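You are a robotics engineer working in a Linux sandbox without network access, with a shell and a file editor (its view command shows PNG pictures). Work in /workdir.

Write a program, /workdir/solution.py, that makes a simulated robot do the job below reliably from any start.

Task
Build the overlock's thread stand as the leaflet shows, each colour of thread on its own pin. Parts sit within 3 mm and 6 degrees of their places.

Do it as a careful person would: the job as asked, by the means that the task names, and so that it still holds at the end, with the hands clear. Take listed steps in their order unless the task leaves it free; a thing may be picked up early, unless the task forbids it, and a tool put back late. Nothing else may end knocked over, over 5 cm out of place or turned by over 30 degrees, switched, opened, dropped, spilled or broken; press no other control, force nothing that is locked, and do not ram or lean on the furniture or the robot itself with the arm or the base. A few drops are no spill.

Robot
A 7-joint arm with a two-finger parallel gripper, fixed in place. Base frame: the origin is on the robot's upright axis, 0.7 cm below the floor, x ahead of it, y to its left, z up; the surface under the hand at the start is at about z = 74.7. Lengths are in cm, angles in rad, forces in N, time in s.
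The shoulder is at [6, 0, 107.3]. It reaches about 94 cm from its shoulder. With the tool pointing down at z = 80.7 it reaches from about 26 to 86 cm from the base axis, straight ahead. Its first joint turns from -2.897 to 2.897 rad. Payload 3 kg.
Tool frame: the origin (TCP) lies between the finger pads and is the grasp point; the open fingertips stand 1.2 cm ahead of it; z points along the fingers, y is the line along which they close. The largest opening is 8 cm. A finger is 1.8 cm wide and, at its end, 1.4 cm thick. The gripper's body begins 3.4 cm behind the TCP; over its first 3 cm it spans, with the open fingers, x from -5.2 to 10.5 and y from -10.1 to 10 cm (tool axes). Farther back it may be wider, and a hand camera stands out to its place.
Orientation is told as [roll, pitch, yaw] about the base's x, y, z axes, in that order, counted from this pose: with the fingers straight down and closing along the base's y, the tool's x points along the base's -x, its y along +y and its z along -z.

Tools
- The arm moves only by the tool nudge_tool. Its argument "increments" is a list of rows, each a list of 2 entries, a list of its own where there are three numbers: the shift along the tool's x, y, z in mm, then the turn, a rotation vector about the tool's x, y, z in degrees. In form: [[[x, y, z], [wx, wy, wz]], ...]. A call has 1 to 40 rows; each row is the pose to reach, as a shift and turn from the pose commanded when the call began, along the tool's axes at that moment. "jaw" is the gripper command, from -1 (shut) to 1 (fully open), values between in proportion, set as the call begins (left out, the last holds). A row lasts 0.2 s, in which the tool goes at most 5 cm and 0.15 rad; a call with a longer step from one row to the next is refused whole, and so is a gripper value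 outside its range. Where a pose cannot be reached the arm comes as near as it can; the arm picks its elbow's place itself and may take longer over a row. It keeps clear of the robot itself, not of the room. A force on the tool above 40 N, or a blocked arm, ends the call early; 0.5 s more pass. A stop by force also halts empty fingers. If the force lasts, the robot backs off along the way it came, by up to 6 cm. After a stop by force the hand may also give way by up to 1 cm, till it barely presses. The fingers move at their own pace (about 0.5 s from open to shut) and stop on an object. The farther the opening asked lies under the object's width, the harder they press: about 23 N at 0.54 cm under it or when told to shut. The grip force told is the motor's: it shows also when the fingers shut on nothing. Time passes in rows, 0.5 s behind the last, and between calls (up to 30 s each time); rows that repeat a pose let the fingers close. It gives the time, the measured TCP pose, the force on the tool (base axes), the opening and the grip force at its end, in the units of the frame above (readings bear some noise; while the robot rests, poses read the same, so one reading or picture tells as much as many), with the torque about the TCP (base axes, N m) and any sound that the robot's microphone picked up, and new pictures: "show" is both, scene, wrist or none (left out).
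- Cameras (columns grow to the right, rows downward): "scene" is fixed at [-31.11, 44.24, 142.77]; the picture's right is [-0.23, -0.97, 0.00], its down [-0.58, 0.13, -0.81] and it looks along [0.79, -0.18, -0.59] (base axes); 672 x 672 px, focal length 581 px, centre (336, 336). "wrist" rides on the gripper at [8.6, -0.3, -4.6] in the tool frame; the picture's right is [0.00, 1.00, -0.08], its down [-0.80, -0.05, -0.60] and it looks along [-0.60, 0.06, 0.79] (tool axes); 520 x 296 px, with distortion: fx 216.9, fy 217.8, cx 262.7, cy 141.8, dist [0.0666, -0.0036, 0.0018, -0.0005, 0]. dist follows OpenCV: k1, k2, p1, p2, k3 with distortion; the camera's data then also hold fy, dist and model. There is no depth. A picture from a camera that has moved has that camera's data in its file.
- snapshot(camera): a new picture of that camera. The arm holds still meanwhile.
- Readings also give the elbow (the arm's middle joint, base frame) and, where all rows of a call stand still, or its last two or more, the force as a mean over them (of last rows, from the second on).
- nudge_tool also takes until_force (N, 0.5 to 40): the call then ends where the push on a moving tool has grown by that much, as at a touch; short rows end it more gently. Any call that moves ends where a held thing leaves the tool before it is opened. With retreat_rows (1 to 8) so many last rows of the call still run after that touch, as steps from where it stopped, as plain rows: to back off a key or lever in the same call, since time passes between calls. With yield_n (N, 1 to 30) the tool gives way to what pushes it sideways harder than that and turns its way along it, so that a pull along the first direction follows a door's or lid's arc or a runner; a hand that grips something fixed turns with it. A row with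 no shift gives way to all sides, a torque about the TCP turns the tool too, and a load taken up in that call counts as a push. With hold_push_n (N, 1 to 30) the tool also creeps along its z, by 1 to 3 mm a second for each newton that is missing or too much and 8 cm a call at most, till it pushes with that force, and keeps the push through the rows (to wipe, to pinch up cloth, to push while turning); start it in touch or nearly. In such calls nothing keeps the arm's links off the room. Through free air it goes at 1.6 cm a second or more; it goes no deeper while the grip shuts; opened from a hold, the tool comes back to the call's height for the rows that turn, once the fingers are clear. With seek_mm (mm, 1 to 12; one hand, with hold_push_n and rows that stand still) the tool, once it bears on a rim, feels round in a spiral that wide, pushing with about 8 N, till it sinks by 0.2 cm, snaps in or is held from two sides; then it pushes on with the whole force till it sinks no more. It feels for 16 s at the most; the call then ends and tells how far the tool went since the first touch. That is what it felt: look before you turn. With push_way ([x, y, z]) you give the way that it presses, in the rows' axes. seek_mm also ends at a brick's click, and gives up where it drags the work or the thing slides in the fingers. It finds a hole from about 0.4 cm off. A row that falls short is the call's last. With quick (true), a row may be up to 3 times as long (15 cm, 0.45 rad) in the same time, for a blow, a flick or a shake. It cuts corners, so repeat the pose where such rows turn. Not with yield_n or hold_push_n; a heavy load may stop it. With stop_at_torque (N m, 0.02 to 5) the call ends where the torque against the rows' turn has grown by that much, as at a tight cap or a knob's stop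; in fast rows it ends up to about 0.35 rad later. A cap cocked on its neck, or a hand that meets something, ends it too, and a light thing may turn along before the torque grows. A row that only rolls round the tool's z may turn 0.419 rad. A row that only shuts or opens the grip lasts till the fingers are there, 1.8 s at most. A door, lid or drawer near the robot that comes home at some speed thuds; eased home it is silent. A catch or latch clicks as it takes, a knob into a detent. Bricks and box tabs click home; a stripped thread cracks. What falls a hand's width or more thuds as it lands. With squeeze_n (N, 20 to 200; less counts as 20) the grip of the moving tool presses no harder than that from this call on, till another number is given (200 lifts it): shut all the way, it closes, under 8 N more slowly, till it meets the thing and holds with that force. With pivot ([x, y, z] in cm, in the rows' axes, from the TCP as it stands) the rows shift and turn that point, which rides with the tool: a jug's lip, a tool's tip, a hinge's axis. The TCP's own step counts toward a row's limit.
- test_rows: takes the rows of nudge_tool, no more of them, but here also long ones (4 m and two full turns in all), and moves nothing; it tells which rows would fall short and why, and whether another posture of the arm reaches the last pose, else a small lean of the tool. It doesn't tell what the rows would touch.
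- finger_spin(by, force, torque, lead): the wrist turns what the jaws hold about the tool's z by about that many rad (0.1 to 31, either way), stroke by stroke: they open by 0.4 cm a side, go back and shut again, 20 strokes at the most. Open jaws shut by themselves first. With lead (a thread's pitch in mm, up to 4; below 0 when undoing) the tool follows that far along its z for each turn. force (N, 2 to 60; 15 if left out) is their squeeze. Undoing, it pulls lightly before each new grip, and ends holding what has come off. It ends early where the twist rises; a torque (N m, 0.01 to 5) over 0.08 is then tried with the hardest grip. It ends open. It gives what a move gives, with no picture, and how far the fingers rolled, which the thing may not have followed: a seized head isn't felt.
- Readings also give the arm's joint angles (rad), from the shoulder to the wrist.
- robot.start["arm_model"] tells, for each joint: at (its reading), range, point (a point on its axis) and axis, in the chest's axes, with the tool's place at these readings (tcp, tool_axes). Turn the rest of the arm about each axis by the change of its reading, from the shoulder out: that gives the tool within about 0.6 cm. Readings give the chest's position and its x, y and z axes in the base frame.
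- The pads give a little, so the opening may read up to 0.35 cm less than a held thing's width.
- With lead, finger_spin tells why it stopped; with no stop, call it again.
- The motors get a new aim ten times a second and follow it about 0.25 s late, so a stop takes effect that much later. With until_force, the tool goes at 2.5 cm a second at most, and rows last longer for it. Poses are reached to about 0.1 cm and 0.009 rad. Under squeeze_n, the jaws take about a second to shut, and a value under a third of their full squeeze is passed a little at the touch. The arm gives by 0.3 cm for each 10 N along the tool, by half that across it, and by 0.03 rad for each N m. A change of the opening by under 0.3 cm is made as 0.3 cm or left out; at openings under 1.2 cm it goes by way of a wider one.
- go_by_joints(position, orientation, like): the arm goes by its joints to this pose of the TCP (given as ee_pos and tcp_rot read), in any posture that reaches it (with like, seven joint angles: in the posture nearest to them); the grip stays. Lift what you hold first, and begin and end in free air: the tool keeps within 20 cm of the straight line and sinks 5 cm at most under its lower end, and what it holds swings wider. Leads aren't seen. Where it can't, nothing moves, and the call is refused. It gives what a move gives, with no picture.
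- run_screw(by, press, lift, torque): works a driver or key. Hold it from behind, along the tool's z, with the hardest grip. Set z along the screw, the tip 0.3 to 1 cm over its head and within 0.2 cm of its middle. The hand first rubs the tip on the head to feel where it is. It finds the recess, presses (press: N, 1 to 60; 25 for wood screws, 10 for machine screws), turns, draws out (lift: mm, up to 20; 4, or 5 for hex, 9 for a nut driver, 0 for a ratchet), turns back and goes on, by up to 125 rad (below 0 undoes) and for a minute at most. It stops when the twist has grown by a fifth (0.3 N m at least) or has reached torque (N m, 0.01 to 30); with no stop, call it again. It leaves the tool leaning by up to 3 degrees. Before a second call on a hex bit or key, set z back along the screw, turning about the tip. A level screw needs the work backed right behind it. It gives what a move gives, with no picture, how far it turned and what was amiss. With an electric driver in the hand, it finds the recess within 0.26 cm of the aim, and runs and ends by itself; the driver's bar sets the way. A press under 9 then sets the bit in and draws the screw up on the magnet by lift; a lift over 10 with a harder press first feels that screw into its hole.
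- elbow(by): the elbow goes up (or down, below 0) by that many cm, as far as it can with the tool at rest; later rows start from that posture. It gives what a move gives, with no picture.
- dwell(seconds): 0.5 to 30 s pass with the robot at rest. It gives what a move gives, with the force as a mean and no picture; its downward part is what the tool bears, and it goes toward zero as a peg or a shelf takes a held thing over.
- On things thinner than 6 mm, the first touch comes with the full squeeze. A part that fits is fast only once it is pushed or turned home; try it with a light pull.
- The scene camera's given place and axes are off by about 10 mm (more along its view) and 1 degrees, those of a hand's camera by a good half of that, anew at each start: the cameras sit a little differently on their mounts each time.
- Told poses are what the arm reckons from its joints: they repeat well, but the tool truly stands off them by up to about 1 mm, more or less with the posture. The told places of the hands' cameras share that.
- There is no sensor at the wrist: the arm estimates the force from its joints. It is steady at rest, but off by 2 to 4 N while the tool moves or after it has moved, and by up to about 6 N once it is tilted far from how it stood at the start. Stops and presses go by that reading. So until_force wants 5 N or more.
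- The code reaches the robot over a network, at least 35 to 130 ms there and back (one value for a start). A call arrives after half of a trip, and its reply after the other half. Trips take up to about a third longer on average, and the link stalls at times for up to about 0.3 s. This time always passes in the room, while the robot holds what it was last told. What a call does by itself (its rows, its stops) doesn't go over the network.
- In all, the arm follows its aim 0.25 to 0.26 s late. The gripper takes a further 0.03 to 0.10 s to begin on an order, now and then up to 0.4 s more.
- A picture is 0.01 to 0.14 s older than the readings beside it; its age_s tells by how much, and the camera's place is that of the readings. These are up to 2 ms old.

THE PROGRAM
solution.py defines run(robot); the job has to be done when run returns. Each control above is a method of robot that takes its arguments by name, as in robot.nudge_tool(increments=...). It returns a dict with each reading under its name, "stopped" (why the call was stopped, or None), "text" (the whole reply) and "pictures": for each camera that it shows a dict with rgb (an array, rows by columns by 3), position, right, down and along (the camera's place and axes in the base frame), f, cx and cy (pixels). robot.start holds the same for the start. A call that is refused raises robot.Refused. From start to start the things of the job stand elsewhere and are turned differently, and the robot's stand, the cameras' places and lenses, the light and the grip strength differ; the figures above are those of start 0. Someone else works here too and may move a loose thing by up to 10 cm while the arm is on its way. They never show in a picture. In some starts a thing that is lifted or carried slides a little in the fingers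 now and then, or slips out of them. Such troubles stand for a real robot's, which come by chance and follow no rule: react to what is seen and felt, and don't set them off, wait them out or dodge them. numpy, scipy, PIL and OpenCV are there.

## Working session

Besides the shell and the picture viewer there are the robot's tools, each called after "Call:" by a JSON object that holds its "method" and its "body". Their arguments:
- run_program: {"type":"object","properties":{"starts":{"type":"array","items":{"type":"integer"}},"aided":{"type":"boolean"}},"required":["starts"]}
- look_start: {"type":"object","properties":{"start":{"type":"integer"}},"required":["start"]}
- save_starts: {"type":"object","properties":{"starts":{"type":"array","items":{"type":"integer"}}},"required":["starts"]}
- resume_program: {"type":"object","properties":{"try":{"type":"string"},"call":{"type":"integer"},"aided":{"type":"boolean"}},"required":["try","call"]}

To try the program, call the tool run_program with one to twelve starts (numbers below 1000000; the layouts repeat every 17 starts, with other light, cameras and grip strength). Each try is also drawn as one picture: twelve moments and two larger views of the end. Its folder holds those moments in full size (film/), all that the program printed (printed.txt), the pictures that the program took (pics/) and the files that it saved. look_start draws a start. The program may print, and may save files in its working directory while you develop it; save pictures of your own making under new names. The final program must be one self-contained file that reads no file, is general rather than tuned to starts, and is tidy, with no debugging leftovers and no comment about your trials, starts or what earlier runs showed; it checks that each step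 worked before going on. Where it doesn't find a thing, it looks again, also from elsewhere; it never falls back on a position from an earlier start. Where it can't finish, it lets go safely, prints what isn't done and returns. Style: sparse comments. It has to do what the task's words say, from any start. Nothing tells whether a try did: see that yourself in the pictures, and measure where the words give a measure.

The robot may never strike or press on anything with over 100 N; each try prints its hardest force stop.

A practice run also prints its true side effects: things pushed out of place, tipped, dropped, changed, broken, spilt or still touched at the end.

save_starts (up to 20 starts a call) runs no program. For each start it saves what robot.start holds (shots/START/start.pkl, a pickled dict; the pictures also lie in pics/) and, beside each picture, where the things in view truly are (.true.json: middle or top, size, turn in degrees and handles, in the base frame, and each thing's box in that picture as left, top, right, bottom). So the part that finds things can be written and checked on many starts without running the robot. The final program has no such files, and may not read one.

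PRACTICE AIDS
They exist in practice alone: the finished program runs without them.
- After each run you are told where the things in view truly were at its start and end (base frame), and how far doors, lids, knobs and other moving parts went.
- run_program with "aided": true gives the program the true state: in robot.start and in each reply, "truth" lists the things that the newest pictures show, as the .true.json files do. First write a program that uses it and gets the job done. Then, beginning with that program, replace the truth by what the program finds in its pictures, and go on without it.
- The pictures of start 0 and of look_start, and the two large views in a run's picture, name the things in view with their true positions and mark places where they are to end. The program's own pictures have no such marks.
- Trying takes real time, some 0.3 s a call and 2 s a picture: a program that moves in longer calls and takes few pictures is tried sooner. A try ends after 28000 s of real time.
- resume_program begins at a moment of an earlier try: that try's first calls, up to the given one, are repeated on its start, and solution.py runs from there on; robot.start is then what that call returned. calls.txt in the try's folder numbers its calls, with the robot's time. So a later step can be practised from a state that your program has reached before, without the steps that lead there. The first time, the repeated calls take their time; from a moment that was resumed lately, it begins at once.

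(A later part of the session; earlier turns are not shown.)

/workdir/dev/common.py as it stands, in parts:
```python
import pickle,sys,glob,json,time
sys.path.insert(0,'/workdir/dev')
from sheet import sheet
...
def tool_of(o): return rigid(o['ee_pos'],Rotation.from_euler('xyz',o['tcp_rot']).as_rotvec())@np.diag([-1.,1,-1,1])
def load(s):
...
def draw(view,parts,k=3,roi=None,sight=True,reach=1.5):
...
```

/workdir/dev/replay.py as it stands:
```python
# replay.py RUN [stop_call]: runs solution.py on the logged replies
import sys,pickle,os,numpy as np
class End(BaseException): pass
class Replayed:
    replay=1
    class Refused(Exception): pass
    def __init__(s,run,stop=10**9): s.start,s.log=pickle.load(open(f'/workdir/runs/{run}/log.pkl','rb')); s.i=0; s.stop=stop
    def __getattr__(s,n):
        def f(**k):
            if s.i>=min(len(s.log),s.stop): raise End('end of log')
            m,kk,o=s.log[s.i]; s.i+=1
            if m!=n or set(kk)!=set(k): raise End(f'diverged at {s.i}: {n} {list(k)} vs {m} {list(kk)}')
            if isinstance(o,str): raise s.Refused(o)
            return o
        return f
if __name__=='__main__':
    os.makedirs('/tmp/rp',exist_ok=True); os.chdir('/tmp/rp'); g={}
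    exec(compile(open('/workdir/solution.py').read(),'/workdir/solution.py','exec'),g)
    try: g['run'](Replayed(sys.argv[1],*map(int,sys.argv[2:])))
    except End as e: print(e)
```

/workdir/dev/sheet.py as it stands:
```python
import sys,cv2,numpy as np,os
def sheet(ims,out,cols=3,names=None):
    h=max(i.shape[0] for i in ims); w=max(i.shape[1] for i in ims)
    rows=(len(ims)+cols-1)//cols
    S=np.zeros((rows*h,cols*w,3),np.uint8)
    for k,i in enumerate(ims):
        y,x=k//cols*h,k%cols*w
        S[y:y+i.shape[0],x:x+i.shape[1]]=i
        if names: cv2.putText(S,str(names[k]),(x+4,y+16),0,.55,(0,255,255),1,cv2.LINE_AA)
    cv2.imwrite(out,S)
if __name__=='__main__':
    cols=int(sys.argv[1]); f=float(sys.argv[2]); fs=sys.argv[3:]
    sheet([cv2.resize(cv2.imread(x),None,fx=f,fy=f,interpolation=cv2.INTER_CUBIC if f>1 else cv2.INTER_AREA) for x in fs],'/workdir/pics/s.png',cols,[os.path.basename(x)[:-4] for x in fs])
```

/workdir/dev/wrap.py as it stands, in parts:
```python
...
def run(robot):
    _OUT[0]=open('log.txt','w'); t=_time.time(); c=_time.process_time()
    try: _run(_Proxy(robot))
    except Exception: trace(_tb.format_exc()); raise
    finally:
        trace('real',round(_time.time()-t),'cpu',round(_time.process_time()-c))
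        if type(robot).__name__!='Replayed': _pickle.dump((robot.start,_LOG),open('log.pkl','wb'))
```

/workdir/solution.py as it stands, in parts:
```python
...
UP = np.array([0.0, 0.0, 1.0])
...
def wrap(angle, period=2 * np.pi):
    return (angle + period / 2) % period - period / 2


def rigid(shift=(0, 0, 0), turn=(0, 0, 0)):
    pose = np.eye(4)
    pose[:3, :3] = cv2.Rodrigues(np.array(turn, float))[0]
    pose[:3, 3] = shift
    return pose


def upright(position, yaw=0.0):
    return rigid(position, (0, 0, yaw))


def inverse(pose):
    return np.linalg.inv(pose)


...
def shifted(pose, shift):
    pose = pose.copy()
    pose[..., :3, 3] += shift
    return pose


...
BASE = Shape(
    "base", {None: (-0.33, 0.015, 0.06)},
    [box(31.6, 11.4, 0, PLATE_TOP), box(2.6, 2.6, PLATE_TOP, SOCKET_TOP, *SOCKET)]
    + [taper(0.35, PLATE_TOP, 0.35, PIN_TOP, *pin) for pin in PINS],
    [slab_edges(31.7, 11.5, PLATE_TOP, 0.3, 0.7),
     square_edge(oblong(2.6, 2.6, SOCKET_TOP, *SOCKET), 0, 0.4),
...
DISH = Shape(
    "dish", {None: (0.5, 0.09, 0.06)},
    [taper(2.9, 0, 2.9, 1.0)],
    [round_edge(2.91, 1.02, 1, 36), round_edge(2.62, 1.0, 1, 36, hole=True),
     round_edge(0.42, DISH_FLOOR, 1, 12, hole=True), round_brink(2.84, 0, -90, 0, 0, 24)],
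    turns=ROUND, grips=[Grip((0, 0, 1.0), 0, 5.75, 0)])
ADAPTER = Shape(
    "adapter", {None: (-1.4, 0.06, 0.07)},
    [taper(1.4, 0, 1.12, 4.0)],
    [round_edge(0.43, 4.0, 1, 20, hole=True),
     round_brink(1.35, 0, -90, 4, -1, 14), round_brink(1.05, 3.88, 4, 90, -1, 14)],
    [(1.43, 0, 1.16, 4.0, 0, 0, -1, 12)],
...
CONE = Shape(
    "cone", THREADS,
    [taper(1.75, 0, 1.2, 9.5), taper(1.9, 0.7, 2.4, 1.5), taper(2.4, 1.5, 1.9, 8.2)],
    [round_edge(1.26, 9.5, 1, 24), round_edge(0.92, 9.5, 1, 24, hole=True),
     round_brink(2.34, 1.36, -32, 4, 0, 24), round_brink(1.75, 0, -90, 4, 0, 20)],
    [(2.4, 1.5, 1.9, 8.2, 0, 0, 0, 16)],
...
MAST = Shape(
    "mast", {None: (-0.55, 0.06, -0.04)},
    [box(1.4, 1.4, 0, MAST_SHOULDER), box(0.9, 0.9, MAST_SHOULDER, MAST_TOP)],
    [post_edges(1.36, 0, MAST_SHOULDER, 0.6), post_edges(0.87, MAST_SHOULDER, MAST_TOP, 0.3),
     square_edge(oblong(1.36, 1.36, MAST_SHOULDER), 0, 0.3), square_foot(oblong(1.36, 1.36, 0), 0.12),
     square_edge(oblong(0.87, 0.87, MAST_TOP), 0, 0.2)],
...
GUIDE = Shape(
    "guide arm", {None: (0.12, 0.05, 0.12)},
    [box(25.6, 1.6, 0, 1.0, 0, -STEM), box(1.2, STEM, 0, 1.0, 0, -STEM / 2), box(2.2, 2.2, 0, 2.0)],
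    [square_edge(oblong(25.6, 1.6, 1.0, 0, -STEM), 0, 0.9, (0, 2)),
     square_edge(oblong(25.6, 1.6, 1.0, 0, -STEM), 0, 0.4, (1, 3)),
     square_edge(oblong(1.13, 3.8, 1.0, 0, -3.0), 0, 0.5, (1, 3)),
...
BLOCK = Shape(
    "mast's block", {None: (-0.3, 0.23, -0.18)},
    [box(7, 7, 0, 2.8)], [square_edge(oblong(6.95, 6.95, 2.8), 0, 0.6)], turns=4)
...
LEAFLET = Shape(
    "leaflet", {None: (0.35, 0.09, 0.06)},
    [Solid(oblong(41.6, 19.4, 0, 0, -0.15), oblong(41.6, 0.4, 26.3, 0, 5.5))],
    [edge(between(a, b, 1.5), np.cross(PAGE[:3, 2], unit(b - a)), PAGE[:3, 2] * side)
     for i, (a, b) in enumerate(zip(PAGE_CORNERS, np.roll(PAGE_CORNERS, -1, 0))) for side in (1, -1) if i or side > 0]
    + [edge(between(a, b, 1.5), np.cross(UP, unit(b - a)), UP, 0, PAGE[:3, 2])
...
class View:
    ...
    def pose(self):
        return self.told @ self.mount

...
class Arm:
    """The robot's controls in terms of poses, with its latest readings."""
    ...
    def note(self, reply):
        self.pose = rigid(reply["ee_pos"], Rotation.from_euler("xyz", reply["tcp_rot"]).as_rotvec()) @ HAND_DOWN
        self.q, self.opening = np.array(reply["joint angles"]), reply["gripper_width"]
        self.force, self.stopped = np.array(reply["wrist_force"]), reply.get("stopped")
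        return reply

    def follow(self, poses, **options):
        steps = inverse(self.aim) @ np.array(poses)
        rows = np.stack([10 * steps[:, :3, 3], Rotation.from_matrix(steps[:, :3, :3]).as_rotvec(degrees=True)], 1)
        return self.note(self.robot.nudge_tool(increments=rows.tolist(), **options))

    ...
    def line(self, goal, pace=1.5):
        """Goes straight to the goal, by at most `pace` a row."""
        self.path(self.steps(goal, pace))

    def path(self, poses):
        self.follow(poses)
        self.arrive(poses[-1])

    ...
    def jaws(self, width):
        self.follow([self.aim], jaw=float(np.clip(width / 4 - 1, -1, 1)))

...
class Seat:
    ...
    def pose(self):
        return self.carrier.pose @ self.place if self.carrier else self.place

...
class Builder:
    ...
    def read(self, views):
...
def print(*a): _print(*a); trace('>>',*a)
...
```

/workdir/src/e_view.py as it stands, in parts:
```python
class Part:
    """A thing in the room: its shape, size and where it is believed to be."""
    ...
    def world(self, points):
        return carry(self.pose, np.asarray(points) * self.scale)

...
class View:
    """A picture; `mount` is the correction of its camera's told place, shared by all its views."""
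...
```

```bash
cd /workdir; for s in 18 19 26; do echo == $s; grep -E "enter|lean|STOP|SOUND|>>|SLID|real|mast|guide|grip" runs/009_start$s/log.txt | grep -v nowhere | cut -c1-130; done; ls -la runs/009_start18; df -h . | tail -1
```

```text
== 18
49 found guide arm [45.34 52.11 74.9 ] 0.77 0.68 
49 found mast's block [77.05 43.3  74.9 ] 0.79 0.63 
55 >> The leaflet shows: yellow, blue, red, white
62 grip dish -0.06 3.4 tilt 0
63 STOP stopped in row 5: the held thing left the tool; the commanded pose is now the measured one
63 >> Trying again, as the arm was held up.
64 >> The dish has slipped out.
69 >> The dish is not where it should be.
83 grip dish -0.06 3.3 tilt 0
92 enter dish 0.68 [-0.4  0.9 -2. ] [0. 0. 0.]
96 enter dish 0.74 [-0.7  1.3 -1.6] [0.13 0.   0.  ]
100 enter dish 0.78 [-0.1 -2.5  9.7] [-0.06  0.11  0.  ]
104 enter dish 0.03 [ 0.6  1.  -0.8] [-0.07 -0.11  0.  ]
115 seen guide arm 0.78 [-0.03 -0.04] | err [-0.01 -0.05 -0.06] tilt 0.0/0 yaw 0.1
118 grip dish -0.06 2.9 tilt 0
127 enter dish 0.69 [-3.2 -1.1  9.8] [0. 0. 0.]
131 enter dish 0.68 [0.9 0.5 0.1] [0.13 0.   0.  ]
135 enter dish 0.74 [-1.3  0.1  1.8] [-0.06  0.11  0.  ]
139 enter dish -0.04 [2.4 1.3 0.3] [-0.07 -0.11  0.  ]
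152 grip dish -0.06 2.7 tilt 0
160 enter dish 0.02 [ 0.6  0.6 -1.2] [0. 0. 0.]
173 grip dish 0.02 3.4 tilt 0
181 enter dish 0.08 [-1.4  1.6  0.7] [0. 0. 0.]
192 seen guide arm 0.81 [0.03 0.02] | err [ 0.06  0.01 -0.06] tilt 0.0/0 yaw 0.2
195 grip adapter -0.04 3.3 tilt 0
204 enter adapter 0.01 [ 0.9  0.6 -0.9] [0. 0. 0.]
216 grip adapter -0.04 2.1 tilt 0
224 enter adapter -0.02 [-0.1  0.6 -0.4] [0. 0. 0.]
236 grip adapter -0.04 3.4 tilt 0
244 enter adapter 0.01 [-0.4  1.8  0.1] [0. 0. 0.]
258 grip adapter -0.04 2.3 tilt 0
266 enter adapter -0.04 [-0.3  1.8  0. ] [0. 0. 0.]
279 grip yellow cone 0.03 8.9 tilt 45
288 enter yellow cone 0.05 [ 2.7  2.3 -0.4] [0. 0. 0.]
300 grip blue cone -0.01 1.1 tilt 0
306 hold blue cone 0.43 0.85 SLID | err [-0.01  0.03  0.01] tilt 0.8/0
311 enter blue cone -0.0 [ 0.9  2.6 -1.8] [0. 0. 0.]
323 grip white cone 0.03 0.6 tilt 0
332 enter white cone 0.0 [1.2 2.2 0.1] [0. 0. 0.]
345 grip red cone 0.03 1.7 tilt 0
353 enter red cone 0.03 [-2.   1.5  0. ] [0. 0. 0.]
363 seen mast 0.66 [-0.01 -0.11] | err [-0.07 -0.12 -0.01] tilt 0.0/0 yaw -3.7
366 seen mast 0.69 [0.   0.02] | err [-0.07 -0.1  -0.01] tilt 0.0/0 yaw -3.5
369 grip mast 0.01 1.0 tilt -20
372 hold mast 0.73 0.76  | err [-0.07 -0.18 -0.06] tilt 0.3/0 yaw 0.4
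374 hold mast 0.71 0.7  | err [-0.02 -0.04  0.  ] tilt 0.8/0 yaw 0.4
376 lean [ 0.01 -1.   -0.  ] 0.36 [0.1 0.8 3.1] False
378 enter mast -0.02 [ 2.   1.6 -0.8] [0. 0. 0.]
381 down mast 0 0.12 [ 1.5  2.4 -0.8]
384 seen mast 0.58 [0.07 0.13] | err [ 0.16  0.15 -0.17] tilt 0.0/0 yaw 0.1
389 seen guide arm 0.84 [ 0.01 -0.02] | err [ 0.04 -0.04 -0.06] tilt 0.0/0 yaw 0.2
392 grip guide arm -0.06 3.7 tilt 0
397 hold guide arm 0.72 0.73  | err [-0.01  0.01  0.01] tilt 0.0/0 yaw -0.1
397 seen mast 0.73 [-0.08 -0.11] | err [ 0.08  0.04 -0.17] tilt 0.0/0 yaw 0.2
399 hold guide arm 0.76 0.76  | err [ 0.09 -0.04 -0.07] tilt 0.1/0 yaw -0.6
401 lean [ 0.02 -1.   -0.  ] 0.24 [1.2 1.1 2.8] False
403 enter guide arm 0.3 [0.4 0.9 4.5] [0. 0. 0.]
406 down guide arm 0 -0.5 [-0.7  2.6  3.8]
407 SOUND heard: thud
409 seen guide arm 0.04 [0.11 0.12] | err [ 2.14  2.11 20.62] tilt 0.0/180 yaw -0.7
409 >> The guide arm is not where it should be.
787 >> Stopped: a step took too many tries. Not done: guide arm.
787 real 986 cpu 86
== 19
50 found guide arm [66.5  -7.55 74.  ] 0.82 0.65 
50 found mast's block [ 64.97 -31.18  74.  ] 0.83 0.77 
56 >> The leaflet shows: yellow, red, blue, white
63 grip dish -0.07 2.5 tilt 0
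71 enter dish -0.02 [ 0.8 -0.6 -0.5] [0. 0. 0.]
84 grip dish -0.07 2.5 tilt 0
92 enter dish -0.03 [ 1.  -0.3 -0.5] [0. 0. 0.]
105 grip dish -0.07 3.4 tilt 12
113 enter dish -0.01 [ 1.  -0.1 -0.6] [0. 0. 0.]
126 grip dish -5.64 3.8 tilt 0
128 >> Trying again, as the grip on the dish failed.
130 >> The dish is not where it should be.
144 grip dish -0.07 3.4 tilt 0
153 enter dish 0.03 [0.9 0.9 0.7] [0. 0. 0.]
164 seen guide arm 0.82 [-0.   -0.05] | err [-0.05  0.01  0.01] tilt 0.0/0 yaw -0.5
167 grip adapter -0.03 2.0 tilt 0
175 enter adapter 0.07 [ 1.2 -0.4  0.3] [0. 0. 0.]
188 grip adapter -0.06 3.2 tilt 0
196 enter adapter -0.02 [ 1.8 -1.3 -0.5] [0. 0. 0.]
209 grip adapter -0.03 4.2 tilt 0
217 enter adapter -0.01 [ 2.5  0.4 -0.8] [0. 0. 0.]
228 seen mast 0.79 [ 0.02 -0.02] | err [0.02 0.08 0.01] tilt 0.0/0 yaw -1.1
231 grip mast -0.04 0.1 tilt 0
234 hold mast 0.87 0.87  | err [-0.06  0.    0.04] tilt 0.1/0 yaw -0.9
236 down mast 0 -0.09 [ 1.3 -0.4  0.6]
239 seen mast 0.83 [0.04 0.02] | err [-0.07  0.14  0.09] tilt 0.0/0 yaw 2.6
248 grip adapter -0.06 3.9 tilt -20
256 enter adapter 0.73 [ 1.1 -0.6 -0.7] [0. 0. 0.]
260 enter adapter 0.9 [-0.6 -0.2  1.3] [0.13 0.   0.  ]
264 enter adapter -0.0 [ 0.1 -1.9 -1.3] [-0.06  0.11  0.  ]
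275 grip white cone -0.03 0.8 tilt 0
283 enter white cone -0.01 [ 0.8  1.  -0.8] [0. 0. 0.]
294 grip blue cone -0.03 1.7 tilt 0
302 enter blue cone -0.02 [ 1.5 -0.3 -0.9] [0. 0. 0.]
314 grip red cone -0.03 1.4 tilt 0
322 enter red cone 0.02 [ 1.6  0.7 -1.4] [0. 0. 0.]
335 grip yellow cone -0.0 2.1 tilt -20
343 enter yellow cone -0.03 [ 2.2 -1.9 -1.5] [0. 0. 0.]
351 seen mast 0.84 [-0.04  0.02] | err [-0.12  0.06  0.09] tilt 0.0/0 yaw 0.3
354 grip mast -0.04 0.1 tilt 0
360 hold mast 0.88 0.88  | err [-0.13 -0.01  0.15] tilt 0.3/0 yaw 0.0
362 hold mast 0.87 0.92  | err [-0.06  0.04  0.17] tilt 0.4/0 yaw 0.0
364 lean [-0.76  0.65 -0.  ] 0.23 [-0.2  0.5  2.9] False
366 enter mast 0.02 [1.8 0.6 0.1] [0. 0. 0.]
369 down mast 0 0.21 [ 2.9 -0.1  0. ]
372 seen mast 0.77 [ 0.05 -0.03] | err [ 0.04  0.09 -0.1 ] tilt 0.0/0 yaw -3.2
378 seen guide arm 0.87 [ 0.02 -0.04] | err [-0.03  0.01  0.01] tilt 0.0/0 yaw -0.5
381 grip guide arm -0.04 2.5 tilt -12
386 hold guide arm 0.74 0.74  | err [0.01 0.07 0.07] tilt 0.1/0 yaw -0.0
386 seen mast 0.77 [ 0.   -0.02] | err [ 0.04  0.07 -0.1 ] tilt 0.0/0 yaw -3.1
388 hold guide arm 0.75 0.76  | err [-0.03  0.05 -0.02] tilt 0.2/0 yaw -0.0
390 lean [-0.72  0.7   0.  ] 0.14 [ 0.  -1.7  3.3] False
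392 enter guide arm 1.13 [ 0.8 -0.8 16.7] [0. 0. 0.]
395 hold guide arm 0.73 0.73  | err [-0.02  0.07  0.02] tilt 0.1/0 yaw 0.1
397 lean [-0.72  0.7   0.  ] 0.18 [ 1.7 -2.2  4.3] False
399 enter guide arm -0.01 [ 0.7 -0.5 -0.3] [0.13 0.   0.  ]
402 down guide arm 0 -0.5 [ 0.5 -0.6  4.8]
405 seen guide arm 0.21 [-0.23  0.05] | err [0.43 0.18 0.31] tilt 0.0/4 yaw -3.1
405 >> The guide arm is not where it should be.
801 >> Stopped: a step took too many tries. Not done: guide arm.
801 real 1076 cpu 90
== 26
49 found guide arm [61.5  17.36 74.21] 0.78 0.68 
49 found mast's block [86.37  4.68 74.21] 0.8 0.72 
55 >> The leaflet shows: yellow, blue, red, white
63 grip dish -0.05 2.8 tilt 0
72 enter dish -0.04 [0.1 0.1 0.6] [0. 0. 0.]
86 grip dish -0.05 2.9 tilt 0
94 enter dish 0.71 [-0.7  1.   0.3] [0. 0. 0.]
98 enter dish 0.78 [-0.6  0.   1.1] [0.13 0.   0.  ]
102 enter dish 0.72 [-0.7  0.2  1.1] [-0.06  0.11  0.  ]
106 enter dish -0.03 [-0.8  1.2  0.5] [-0.07 -0.11  0.  ]
120 grip dish -0.05 2.7 tilt 0
128 enter dish -0.01 [0.1 0.4 1.1] [0. 0. 0.]
141 grip dish -0.05 2.6 tilt 0
149 enter dish 0.0 [-0.2  0.9  1.4] [0. 0. 0.]
160 seen guide arm 0.76 [-0.04 -0.02] | err [-0.08 -0.03 -0.06] tilt 0.0/0 yaw 0.2
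163 grip adapter -0.02 3.2 tilt 0
171 enter adapter -0.01 [-0.3  0.4  2. ] [0. 0. 0.]
184 grip adapter -0.02 2.3 tilt 0
192 enter adapter 0.02 [0.4 1.3 1.2] [0. 0. 0.]
204 grip adapter -0.02 4.1 tilt 12
212 enter adapter -0.02 [1.3 0.  1.6] [0. 0. 0.]
225 grip adapter -0.06 4.5 tilt 12
233 enter adapter -0.01 [0.7 0.2 0.2] [0. 0. 0.]
242 seen guide arm 0.76 [-0.03 -0.04] | err [-0.07 -0.05 -0.06] tilt 0.0/0 yaw 0.2
245 grip yellow cone -0.01 0.6 tilt 0
253 enter yellow cone -0.01 [-0.4  1.4 -0.6] [0. 0. 0.]
264 grip red cone -0.01 0.6 tilt 0
272 enter red cone 0.0 [-0.3  1.5 -0.3] [0. 0. 0.]
285 grip blue cone -0.04 1.5 tilt 0
293 enter blue cone 0.0 [-0.3  0.9 -0.2] [0. 0. 0.]
306 grip white cone -0.01 5.6 tilt 33
315 enter white cone 0.01 [-0.7  2.4  0.3] [0. 0. 0.]
326 seen mast 0.72 [-0.12  0.04] | err [-0.17  0.01 -0.  ] tilt 0.0/0 yaw 1.1
329 grip mast -0.02 0.5 tilt -12
334 hold mast 0.86 0.87  | err [-0.1  -0.16 -0.04] tilt 0.3/0 yaw -0.5
336 hold mast 0.82 0.81  | err [-0.07 -0.06 -0.04] tilt 0.4/0 yaw -0.5
338 lean [-1.   -0.04 -0.  ] 0.33 [-2.1  2.7  0.6] False
340 enter mast -0.04 [ 0.2  1.9 -0.7] [0. 0. 0.]
343 down mast 0 0.15 [-1.   1.5  0.8]
346 seen mast 0.75 [ 0.04 -0.04] | err [-0.04 -0.04 -0.17] tilt 0.0/0 yaw -0.2
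351 seen guide arm 0.8 [-0.02  0.01] | err [-0.07 -0.   -0.06] tilt 0.0/0 yaw 0.2
354 grip guide arm -0.07 3.3 tilt 0
359 hold guide arm 0.67 0.67  | err [-0.05 -0.08 -0.1 ] tilt 0.2/0 yaw -0.4
359 seen mast 0.68 [-0.05 -0.06] | err [-0.09 -0.1  -0.17] tilt 0.0/0 yaw 0.7
361 hold guide arm 0.67 0.68  | err [-0.05 -0.05 -0.09] tilt 0.3/0 yaw -0.4
363 lean [-1.   -0.05  0.  ] 0.26 [-1.8  2.2  3.5] False
365 enter guide arm 0.66 [ 0.1  1.1 10.9] [0. 0. 0.]
368 hold guide arm 0.13 0.68 SLID | err [ 0.01 -0.08 -0.12] tilt 5.7/6 yaw 0.1
370 hold guide arm 0.71 0.71  | err [ 0.02 -0.06 -0.11] tilt 0.1/0 yaw 0.6
372 lean [-1.   -0.05  0.  ] 0.47 [-1.1  1.3 -1. ] False
374 enter guide arm 0.05 [ 1.9  0.3 -0.1] [0.13 0.   0.  ]
377 down guide arm 0 -0.5 [0.5 0.1 4. ]
380 seen guide arm 0.23 [-0.04 -0.06] | err [0.29 0.27 0.23] tilt 0.0/4 yaw 0.7
380 >> The guide arm is not where it should be.
795 >> Stopped: a step took too many tries. Not done: guide arm.
795 real 1001 cpu 87
total 112876
drwxr-xr-x  4 agent agent      4096 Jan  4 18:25 .
drwxr-xr-x 16 agent agent      4096 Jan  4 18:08 ..
-rw-r--r--  1 agent agent     18594 Jan  1  1970 calls.txt
drwxr-xr-x  2 agent agent      4096 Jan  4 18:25 film
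-rw-r--r--  1 agent agent   1267468 Jan  1  1970 film.png
-rw-r--r--  1 agent agent 114165832 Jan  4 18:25 log.pkl
-rw-r--r--  1 agent agent     10666 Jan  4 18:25 log.txt
drwxr-xr-x  2 agent agent     20480 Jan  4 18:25 pics
-rw-r--r--  1 agent agent       729 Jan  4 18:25 printed.txt
-rw-r--r--  1 agent agent     77815 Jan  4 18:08 solution.py
/dev/vda        252G  2.4G   79G   3% /
```

View /workdir/runs/009_start18/film.png

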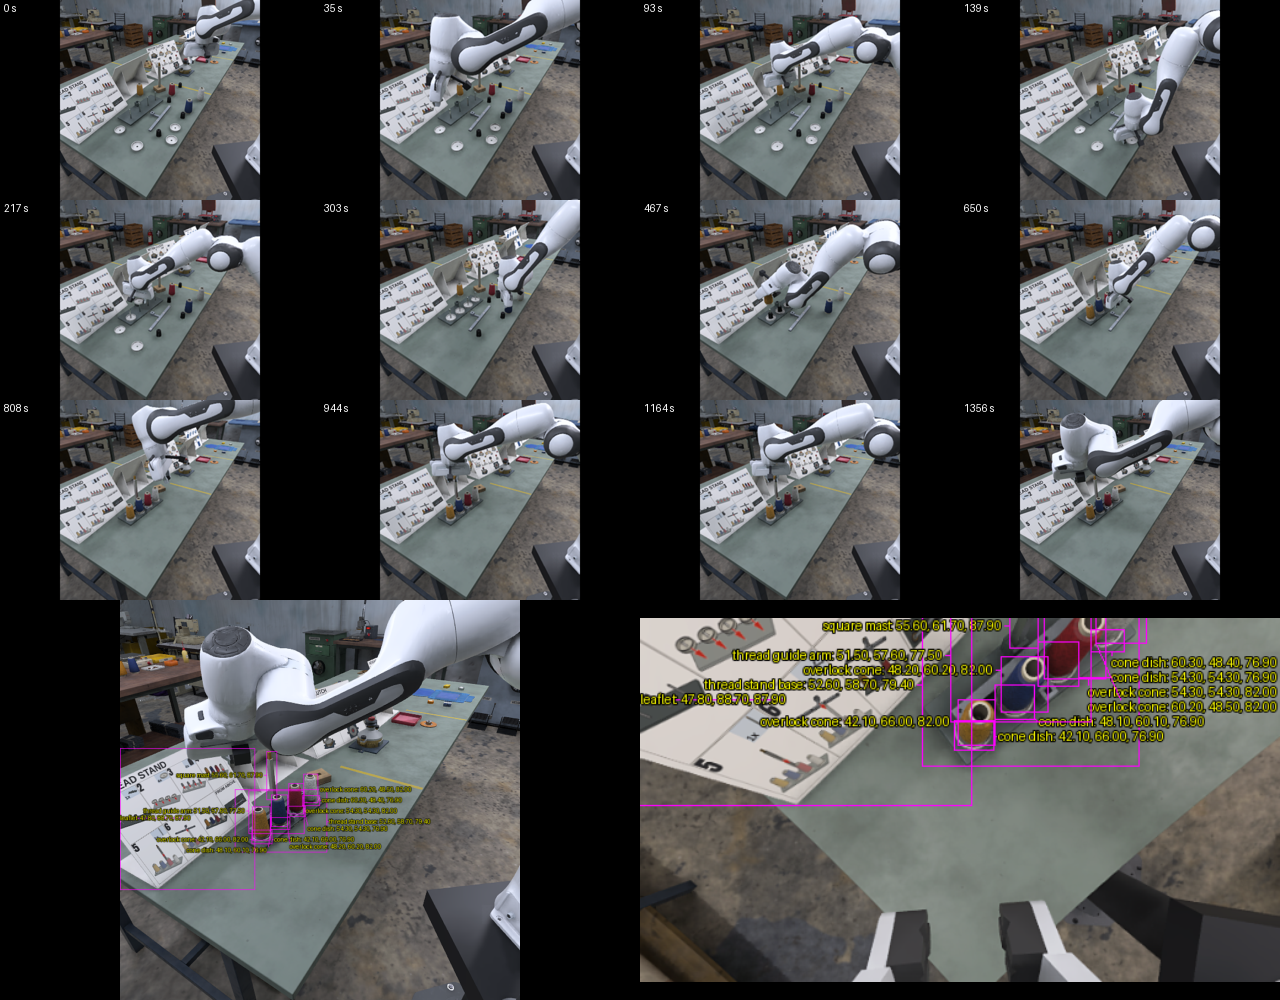

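```bash
cd /workdir; cat > dev/phys2.py <<'E'
np.set_printoptions(precision=2,suppress=True,linewidth=170)
def run(robot):
    print(list(robot.start))
    arm=Arm.__new__(Arm); arm.robot=robot; arm.note(robot.start); arm.aim=arm.pose
    def pic(tag):
        o=arm.follow([arm.aim],show='scene')
        print(tag,arm.pose[:3,3],arm.force,[(t['centre'],t['tilt']) for t in o['truth'] if t['name'] in('square mast','thread guide arm','thread stand base')])
    B=upright((82.85,-6.63,78.0),np.radians(-86))
    arm.line(shifted(arm.aim,UP*.3),.1); pic('relaxed'); a0=arm.aim
    lean=lambda a:B@rigid(turn=(-a,0,0))@inverse(B)@a0
    for a in (.015,.025,.032,.038): arm.line(lean(a),.1); pic(f'lean {a}')
    arm.line(lean(0.003),.1); pic('back')
    arm.line(shifted(arm.aim,-UP*.15),.1)
    arm.jaws(3.6); pic('open')
    arm.line(shifted(arm.aim,UP*7)); pic('up')
    for i in range(3): robot.dwell(seconds=20); pic('wait')
E
cat src/[a-h]*.py dev/phys2.py > solution.py
```

```text
(no output)
```

Call:
{"method": "resume_program", "body": {"try": "009_start19", "call": 402, "aided": true}}

```text
start 19: the program ran to its end; ended at 813 s after 23 calls; force stops 0; side effects: none; picture: runs/010_start19/film.png
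truly, at the start (base frame, cm): thread stand base middle [79.0, -6.9, 78.0], turned -86.0 degrees; cone dish middle [53.4, -26.8, 74.4], turned -180.0 degrees; cone adapter middle [77.5, 12.3, 75.9], turned -168.0 degrees; overlock cone middle [79.1, -44.8, 78.6], turned 144.0 degrees; cone dish middle [77.0, 19.1, 74.4], turned 76.0 degrees; cone adapter middle [49.2, -36.8, 75.9], turned 113.0 degrees; overlock cone middle [57.0, -50.7, 78.6], turned -109.0 degrees; cone dish middle [57.1, 20.7, 74.4], turned -88.0 degrees; cone adapter middle [56.9, -6.8, 75.9], turned -61.0 degrees; overlock cone middle [58.2, -36.5, 78.6], turned -81.0 degrees; cone dish middle [54.9, 9.1, 74.4], turned 161.0 degrees; cone adapter middle [85.6, -27.6, 75.9], turned 159.0 degrees; overlock cone middle [45.1, -42.3, 78.6], turned -141.0 degrees; square mast middle [65.0, -31.3, 85.1], turned 107.0 degrees; thread guide arm middle [64.0, -7.0, 74.9], turned -104.0 degrees; mast block middle [65.0, -31.3, 75.3], turned -73.0 degrees
truly, at the end (base frame, cm): thread stand base middle [79.0, -6.9, 78.0], turned -86.0 degrees; cone dish middle [78.0, -18.5, 75.8], turned -175.0 degrees; overlock cone middle [76.3, 4.3, 80.3], turned 89.0 degrees; cone dish middle [77.4, -10.9, 75.8], turned 81.0 degrees; cone adapter middle [77.4, -10.9, 77.6], turned -137.0 degrees; overlock cone middle [76.9, -3.1, 80.3], turned -150.0 degrees; cone dish middle [76.9, -3.3, 75.8], turned -83.0 degrees; overlock cone middle [77.4, -10.9, 80.3], turned -77.0 degrees; cone dish middle [76.3, 4.4, 75.8], turned 165.0 degrees; overlock cone middle [78.1, -18.4, 80.3], turned -77.0 degrees; square mast middle [82.5, -6.6, 85.7], turned -176.0 degrees; thread guide arm middle [79.5, -6.8, 94.8],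 turned -86.0 degrees; leaflet middle [100.4, 8.0, 87.2], turned -96.0 degrees; mast block middle [65.0, -31.3, 75.3], turned -73.0 degrees; leaflet middle [101.1, -36.3, 87.2], turned 83.0 degrees
['stopped', 'text', 'time', 'ee_pos', 'tcp_rot', 'wrist_force', 'moment', 'gripper_width', 'gripper_force', 'joint angles', 'elbow', "joints allow a turn about the tool's z of", 'chest position', 'chest axes', 'truth', 'pictures', 'arm_model']
relaxed [82.89 -6.64 95.54] [ 0.4 -0.8  2.2] [([79.0, -6.9, 78.0], 0), ([82.8, -6.7, 85.7], 0), ([80.2, -6.7, 94.9], 0)]
lean 0.015 [83.07 -6.59 95.54] [ 1.4 -0.9  2.3] [([79.0, -6.9, 78.0], 0), ([82.9, -6.6, 85.7], 1), ([80.4, -6.7, 94.9], 1)]
lean 0.025 [83.32 -6.6  95.56] [1.5 0.1 2.4] [([79.0, -6.9, 78.0], 0), ([83.0, -6.6, 85.7], 2), ([80.6, -6.7, 95.0], 2)]
lean 0.032 [83.39 -6.59 95.54] [1.2 0.1 3.3] [([79.0, -6.9, 78.0], 0), ([83.1, -6.6, 85.7], 2), ([80.7, -6.7, 95.0], 2)]
lean 0.038 [83.45 -6.56 95.56] [-0.3 -0.1  2.8] [([79.0, -6.9, 78.0], 0), ([83.1, -6.6, 85.7], 2), ([80.8, -6.6, 95.0], 2)]
back [82.9  -6.62 95.54] [ 1.8 -0.4  5.1] [([79.0, -6.9, 78.0], 0), ([82.8, -6.6, 85.7], 1), ([80.2, -6.7, 94.9], 1)]
open [82.89 -6.64 95.54] [ 0.7 -0.4  2.6] [([79.0, -6.9, 78.0], 0), ([82.5, -6.6, 85.7], 2), ([79.5, -6.8, 94.8], 4)]
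up [ 82.9   -6.64 102.22] [ 2.  -1.4  0.2] [([79.0, -6.9, 78.0], 0), ([82.5, -6.6, 85.7], 2), ([79.5, -6.8, 94.8], 4)]
wait [ 82.9   -6.64 102.22] [ 2.1 -1.4  0.3] [([79.0, -6.9, 78.0], 0), ([82.5, -6.6, 85.7], 2), ([79.5, -6.8, 94.8], 4)]
wait [ 82.9   -6.64 102.22] [ 2.1 -1.5  0.3] [([79.0, -6.9, 78.0], 0), ([82.5, -6.6, 85.7], 2), ([79.5, -6.8, 94.8], 4)]
wait [ 82.9   -6.64 102.22] [ 2.4 -1.4  0.3] [([79.0, -6.9, 78.0], 0), ([82.5, -6.6, 85.7], 2), ([79.5, -6.8, 94.8], 4)]
```

```bash
cd /workdir; cat > dev/phys2.py <<'E'
np.set_printoptions(precision=2,suppress=True,linewidth=170)
def run(robot):
    arm=Arm.__new__(Arm); arm.robot=robot; arm.note(robot.start); arm.aim=arm.pose
    def pic(tag):
        o=arm.follow([arm.aim],show='scene')
        print(tag,arm.pose[:3,3],arm.force,[(t['centre'],t['tilt']) for t in o['truth'] if t['name'] in('square mast','thread guide arm')],'heard' in o['text'])
    B=upright((82.85,-6.63,78.0),np.radians(-86)); H=shifted(B,UP*17)
    arm.line(shifted(arm.aim,UP*.35),.1); a0=arm.aim
    lean=lambda a,d:B@rigid(turn=(-a,0,0))@inverse(B)@H@rigid(turn=(d,0,0))@inverse(H)@a0
    arm.line(lean(.038,.05),.05); pic('lean')
    arm.line(lean(.005,.05),.05); pic('back')
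    arm.line(shifted(arm.aim,-UP*.15),.1)
    arm.jaws(3.6); pic('open')
    arm.line(shifted(a0,-UP*.2),.1); arm.jaws(0); pic('regrip')
    for k in range(4):
        o=arm.follow([shifted(arm.aim,-UP*.1*i) for i in (1,2,3,3,3)]); arm.aim=shifted(arm.aim,-UP*.3); print(arm.force,o['stopped'],'heard' in o['text'])
        if arm.force[2]>33 or o['stopped']: break
    pic('pushed')
    arm.line(shifted(arm.aim,UP*1.0),.1); arm.jaws(3.6); pic('open')
E
cat src/[a-h]*.py dev/phys2.py > solution.py
```

```text
(no output)
```

Call:
{"method": "resume_program", "body": {"try": "009_start19", "call": 402, "aided": true}}

```text
start 19: the program ran to its end; ended at 758 s after 19 calls; force stops 0; side effects: the hand isn't clear of stand arm; picture: runs/011_start19/film.png
truly, at the start (base frame, cm): thread stand base middle [79.0, -6.9, 78.0], turned -86.0 degrees; cone dish middle [53.4, -26.8, 74.4], turned -180.0 degrees; cone adapter middle [77.5, 12.3, 75.9], turned -168.0 degrees; overlock cone middle [79.1, -44.8, 78.6], turned 144.0 degrees; cone dish middle [77.0, 19.1, 74.4], turned 76.0 degrees; cone adapter middle [49.2, -36.8, 75.9], turned 113.0 degrees; overlock cone middle [57.0, -50.7, 78.6], turned -109.0 degrees; cone dish middle [57.1, 20.7, 74.4], turned -88.0 degrees; cone adapter middle [56.9, -6.8, 75.9], turned -61.0 degrees; overlock cone middle [58.2, -36.5, 78.6], turned -81.0 degrees; cone dish middle [54.9, 9.1, 74.4], turned 161.0 degrees; cone adapter middle [85.6, -27.6, 75.9], turned 159.0 degrees; overlock cone middle [45.1, -42.3, 78.6], turned -141.0 degrees; square mast middle [65.0, -31.3, 85.1], turned 107.0 degrees; thread guide arm middle [64.0, -7.0, 74.9], turned -104.0 degrees; mast block middle [65.0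, -31.3, 75.3], turned -73.0 degrees
truly, at the end (base frame, cm): thread stand base middle [79.0, -6.9, 78.0], turned -86.0 degrees; cone dish middle [78.0, -18.5, 75.8], turned -175.0 degrees; overlock cone middle [76.3, 4.3, 80.3], turned 89.0 degrees; cone dish middle [77.4, -10.9, 75.8], turned 81.0 degrees; overlock cone middle [76.9, -3.1, 80.3], turned -150.0 degrees; cone dish middle [76.9, -3.3, 75.8], turned -83.0 degrees; overlock cone middle [77.4, -10.9, 80.3], turned -77.0 degrees; cone dish middle [76.3, 4.4, 75.8], turned 165.0 degrees; overlock cone middle [78.1, -18.4, 80.3], turned -77.0 degrees; square mast middle [82.5, -6.6, 85.7], turned -176.0 degrees; thread guide arm middle [79.5, -6.9, 94.7], turned -86.0 degrees; leaflet middle [100.4, 8.0, 87.2], turned -96.0 degrees; mast block middle [65.0, -31.3, 75.3], turned -73.0 degrees; leaflet middle [101.1, -36.3, 87.2], turned 83.0 degrees
lean [83.32 -6.59 95.55] [-2.2  0.6  4.6] [([83.0, -6.6, 85.7], 2), ([80.6, -6.7, 94.9], 1)] False
back [82.82 -6.66 95.55] [-0.2 -1.1  1.9] [([82.8, -6.7, 85.7], 0), ([80.2, -6.7, 94.8], 2)] False
open [82.83 -6.64 95.56] [ 1.8 -1.  -1. ] [([82.5, -6.6, 85.7], 2), ([79.5, -6.8, 94.8], 4)] False
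regrip [82.86 -6.63 95.27] [ 0.8 -1.6 -0.6] [([82.5, -6.6, 85.7], 2), ([79.5, -6.8, 94.8], 3)] False
[ 0.4 -1.7  3.9] None False
[ 0.1 -1.6  8.5] None False
[ 1.3 -2.  11.6] None False
[ 1.  -1.7 14.7] None False
pushed [82.92 -6.68 95.25] [ 1.  -1.6 14.6] [([82.5, -6.7, 85.7], 2), ([79.5, -6.8, 94.8], 3)] False
open [82.86 -6.63 95.05] [ 1.3 -0.6  0.4] [([82.5, -6.6, 85.7], 2), ([79.5, -6.9, 94.7], 4)] False
```

```bash
cd /workdir; cat > dev/phys2.py <<'E'
np.set_printoptions(precision=2,suppress=True,linewidth=170)
def run(robot):
    arm=Arm.__new__(Arm); arm.robot=robot; arm.note(robot.start); arm.aim=arm.pose
    def pic(tag):
        o=arm.follow([arm.aim],show='scene')
        print(tag,arm.pose[:3,3],arm.force,[(t['centre'],t['tilt']) for t in o['truth'] if t['name'] in('square mast','thread guide arm')],'heard' in o['text'])
    for k in range(8):
        o=arm.follow([shifted(arm.aim,-UP*.13*i) for i in (1,2,3,3,3)]); arm.aim=shifted(arm.aim,-UP*.39); print(arm.force,o['stopped'],'heard' in o['text'])
        if arm.force[2]>31 or o['stopped']: break
    pic('pushed')
    arm.line(shifted(arm.aim,UP*.39*(k+1)+.3*UP),.1); arm.jaws(3.6); pic('open')
E
cat src/[a-h]*.py dev/phys2.py > solution.py
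```

```text
(no output)
```

Call:
{"method": "resume_program", "body": {"try": "009_start19", "call": 402, "aided": true}}

```text
start 19: the program ran to its end; ended at 746 s after 9 calls; force stops 0; side effects: the hand isn't clear of stand arm; picture: runs/012_start19/film.png
truly, at the start (base frame, cm): thread stand base middle [79.0, -6.9, 78.0], turned -86.0 degrees; cone dish middle [53.4, -26.8, 74.4], turned -180.0 degrees; cone adapter middle [77.5, 12.3, 75.9], turned -168.0 degrees; overlock cone middle [79.1, -44.8, 78.6], turned 144.0 degrees; cone dish middle [77.0, 19.1, 74.4], turned 76.0 degrees; cone adapter middle [49.2, -36.8, 75.9], turned 113.0 degrees; overlock cone middle [57.0, -50.7, 78.6], turned -109.0 degrees; cone dish middle [57.1, 20.7, 74.4], turned -88.0 degrees; cone adapter middle [56.9, -6.8, 75.9], turned -61.0 degrees; overlock cone middle [58.2, -36.5, 78.6], turned -81.0 degrees; cone dish middle [54.9, 9.1, 74.4], turned 161.0 degrees; cone adapter middle [85.6, -27.6, 75.9], turned 159.0 degrees; overlock cone middle [45.1, -42.3, 78.6], turned -141.0 degrees; square mast middle [65.0, -31.3, 85.1], turned 107.0 degrees; thread guide arm middle [64.0, -7.0, 74.9], turned -104.0 degrees; mast block middle [65.0, -31.3, 75.3], turned -73.0 degrees
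truly, at the end (base frame, cm): thread stand base middle [79.0, -6.9, 78.0], turned -86.0 degrees; cone dish middle [78.0, -18.5, 75.8], turned -175.0 degrees; overlock cone middle [76.3, 4.3, 80.3], turned 89.0 degrees; cone dish middle [77.4, -10.9, 75.8], turned 81.0 degrees; overlock cone middle [76.9, -3.1, 80.3], turned -150.0 degrees; cone dish middle [76.9, -3.3, 75.8], turned -83.0 degrees; overlock cone middle [77.4, -10.9, 80.3], turned -77.0 degrees; cone dish middle [76.3, 4.4, 75.8], turned 165.0 degrees; overlock cone middle [78.1, -18.4, 80.3], turned -77.0 degrees; square mast middle [82.5, -6.6, 85.7], turned -176.0 degrees; thread guide arm middle [79.5, -6.8, 94.8], turned -86.0 degrees; leaflet middle [100.4, 8.0, 87.2], turned -96.0 degrees; mast block middle [65.0, -31.3, 75.3], turned -73.0 degrees; leaflet middle [101.1, -36.3, 87.2], turned 83.0 degrees
[ 0.1 -0.8 11.9] None False
[-0.2 -0.3 17.9] None False
[-1.3  0.2 24.1] None False
[-0.8 -0.8 28. ] None False
[-0.7 -0.9 33.3] None False
pushed [83.03 -6.64 95.52] [-0.6 -0.8 33.3] [([82.9, -6.6, 85.7], 1), ([80.3, -6.7, 94.9], 0)] False
open [82.86 -6.69 95.44] [ 1.9 -0.6  0.1] [([82.5, -6.6, 85.7], 2), ([79.5, -6.8, 94.8], 4)] False
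```

```bash
cd /workdir; cat >> dev/wrap.py <<'E'


_STATES={}
_SHAPES={s.name:s for s in (BASE,DISH,ADAPTER,CONE,MAST,GUIDE,BLOCK,LEAFLET)}
def _snap(b):
    if b.bench is None: return None
    P=b.bench.parts+b.lost
    return dict(mount=b.arm.mount.copy(),aim=b.arm.aim.copy(),camera=b.arm.camera,sight=b.arm.sight,parts=[(p.shape.name,p.pose.copy(),p.scale,p.colour,p in b.mounted,p in b.lost) for p in P],
        held=P.index(b.held) if b.held else None,hold=b.hold,first_hold=b.first_hold,width=b.width,hue=b.bench.hue,centre=b.bench.centre,spots=b.bench.spots,threads=getattr(b,'threads',None))
_look=Builder.look
def _looked(b):
    try: return _look(b)
    finally: _STATES[len(_LOG)]=_snap(b)
Builder.look=_looked
E
sed -i "s/_pickle.dump((robot.start,_LOG),open('log.pkl','wb'))/_pickle.dump((robot.start,_LOG),open('log.pkl','wb'))\n        _pickle.dump(_STATES,open('states.pkl','wb'))/" dev/wrap.py
cat > dev/restate.py <<'E'
import sys,os,pickle; sys.path.insert(0,'/workdir/dev')
from replay import *
run=sys.argv[1]; os.makedirs('/tmp/rp'+run,exist_ok=True); os.chdir('/tmp/rp'+run); g={}
w=open('/workdir/dev/wrap.py').read()
exec(open(f'/workdir/runs/{run}/solution.py').read()+w[w.index('_STATES={}'):],g)
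try: g['run'](Replayed(run,430))
except End as e: print(e)
pickle.dump(g['_STATES'],open(f'/workdir/runs/{run}/states.pkl','wb')); print(len(g['_STATES']))
E
export OMP_NUM_THREADS=1; (python dev/restate.py 009_start18 & python dev/restate.py 009_start19; wait; python dev/restate.py 009_start26) | grep -v "^T"
```

```text
end of log
91
end of log
90
end of log
94
```

```bash
cd /workdir/dev; cat >> common.py <<'E'
SHAPES={s.name:s for s in (BASE,DISH,ADAPTER,CONE,MAST,GUIDE,BLOCK,LEAFLET)}
class Look: pass
def looks(run):
    st,L=pickle.load(open(f'/workdir/runs/{run}/log.pkl','rb')); S=pickle.load(open(f'/workdir/runs/{run}/states.pkl','rb'))
    for i,s in S.items():
        if s is None: continue
        o=L[i-1][2]; k=Look(); k.i=i; k.s=s; k.o=o; k.run=run
        k.parts=[Part(SHAPES[n],p.copy(),sc,c) for n,p,sc,c,m,l in s['parts']]; k.mounted=[p for p,x in zip(k.parts,s['parts']) if x[4]]
        k.held=None if s['held'] is None else k.parts.pop(s['held']); k.base=[p for p in k.parts if p.shape is BASE][0]
        k.view=View(o['pictures']['wrist'],s['mount'].copy(),tool_of(o),o['gripper_width']); k.view.load=k.held
        yield k
E
cat > t.py <<'E'
from common import *
ims=[];names=[]
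for run,idx in (('009_start18',(89,91,103,124,126)),('009_start26',(91,93,105)),('009_start19',(253,255,263,172))):
  for k in looks(run):
    if k.i in idx:
        c=k.held.world((0,0,-1)); l=k.view.load
        a=draw(k.view,[k.base],3,(c,400)); k.view.load=None; b=draw(k.view,[k.held],3,(c,400)); o=draw(k.view,[],3,(c,400))
        a[(b!=o).any(2)]=b[(b!=o).any(2)]; ims.append(a); names.append(f'{run[-2:]} {k.i}')
  t=[t for t in k.o['truth'] if t['name']=='thread stand base']; print(run,k.base.scale,t and t[0]['size'],k.view.mount[:3,3],Rotation.from_matrix(k.view.mount[:3,:3]).as_rotvec())
sheet(ims,'/workdir/pics/s.png',4,names)
E
python t.py
```

```text
Traceback (most recent call last):
  File "/workdir/dev/t.py", line 4, in <module>
    for k in looks(run):
             ~~~~~^^^^^
  File "/workdir/dev/common.py", line 58, in looks
    k.view=View(o['pictures']['wrist'],s['mount'].copy(),tool_of(o),o['gripper_width']); k.view.load=k.held
                ~~~~~~~~~~~~~^^^^^^^^^
KeyError: 'wrist'
```

View /workdir/pics/s.png

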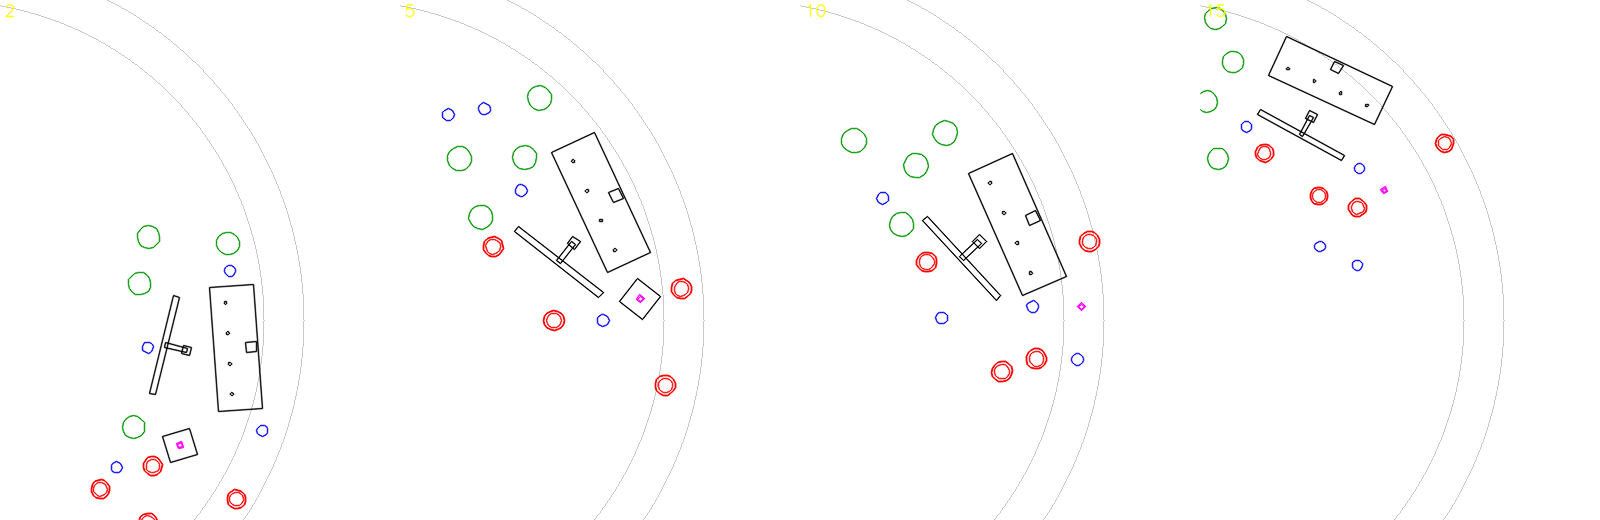

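```bash
cd /workdir/dev; sed -i "s/        if s is None: continue/        if s is None or 'wrist' not in L[i-1][2]['pictures']: continue/" common.py; rm ../pics/s.png; python t.py
```

```text
009_start18 1.0819631926395288 [34.2, 12.3, 9.1] [0.43  0.063 0.183] [-0.013  0.002 -0.004]
009_start26 1.073041635780189 [33.9, 12.2, 9.0] [0.39  0.039 1.545] [-0.002  0.001  0.012]
009_start19 0.9801582518801564 [31.0, 11.2, 8.2] [-0.323 -0.138 -1.001] [ 0.001 -0.009 -0.009]
```

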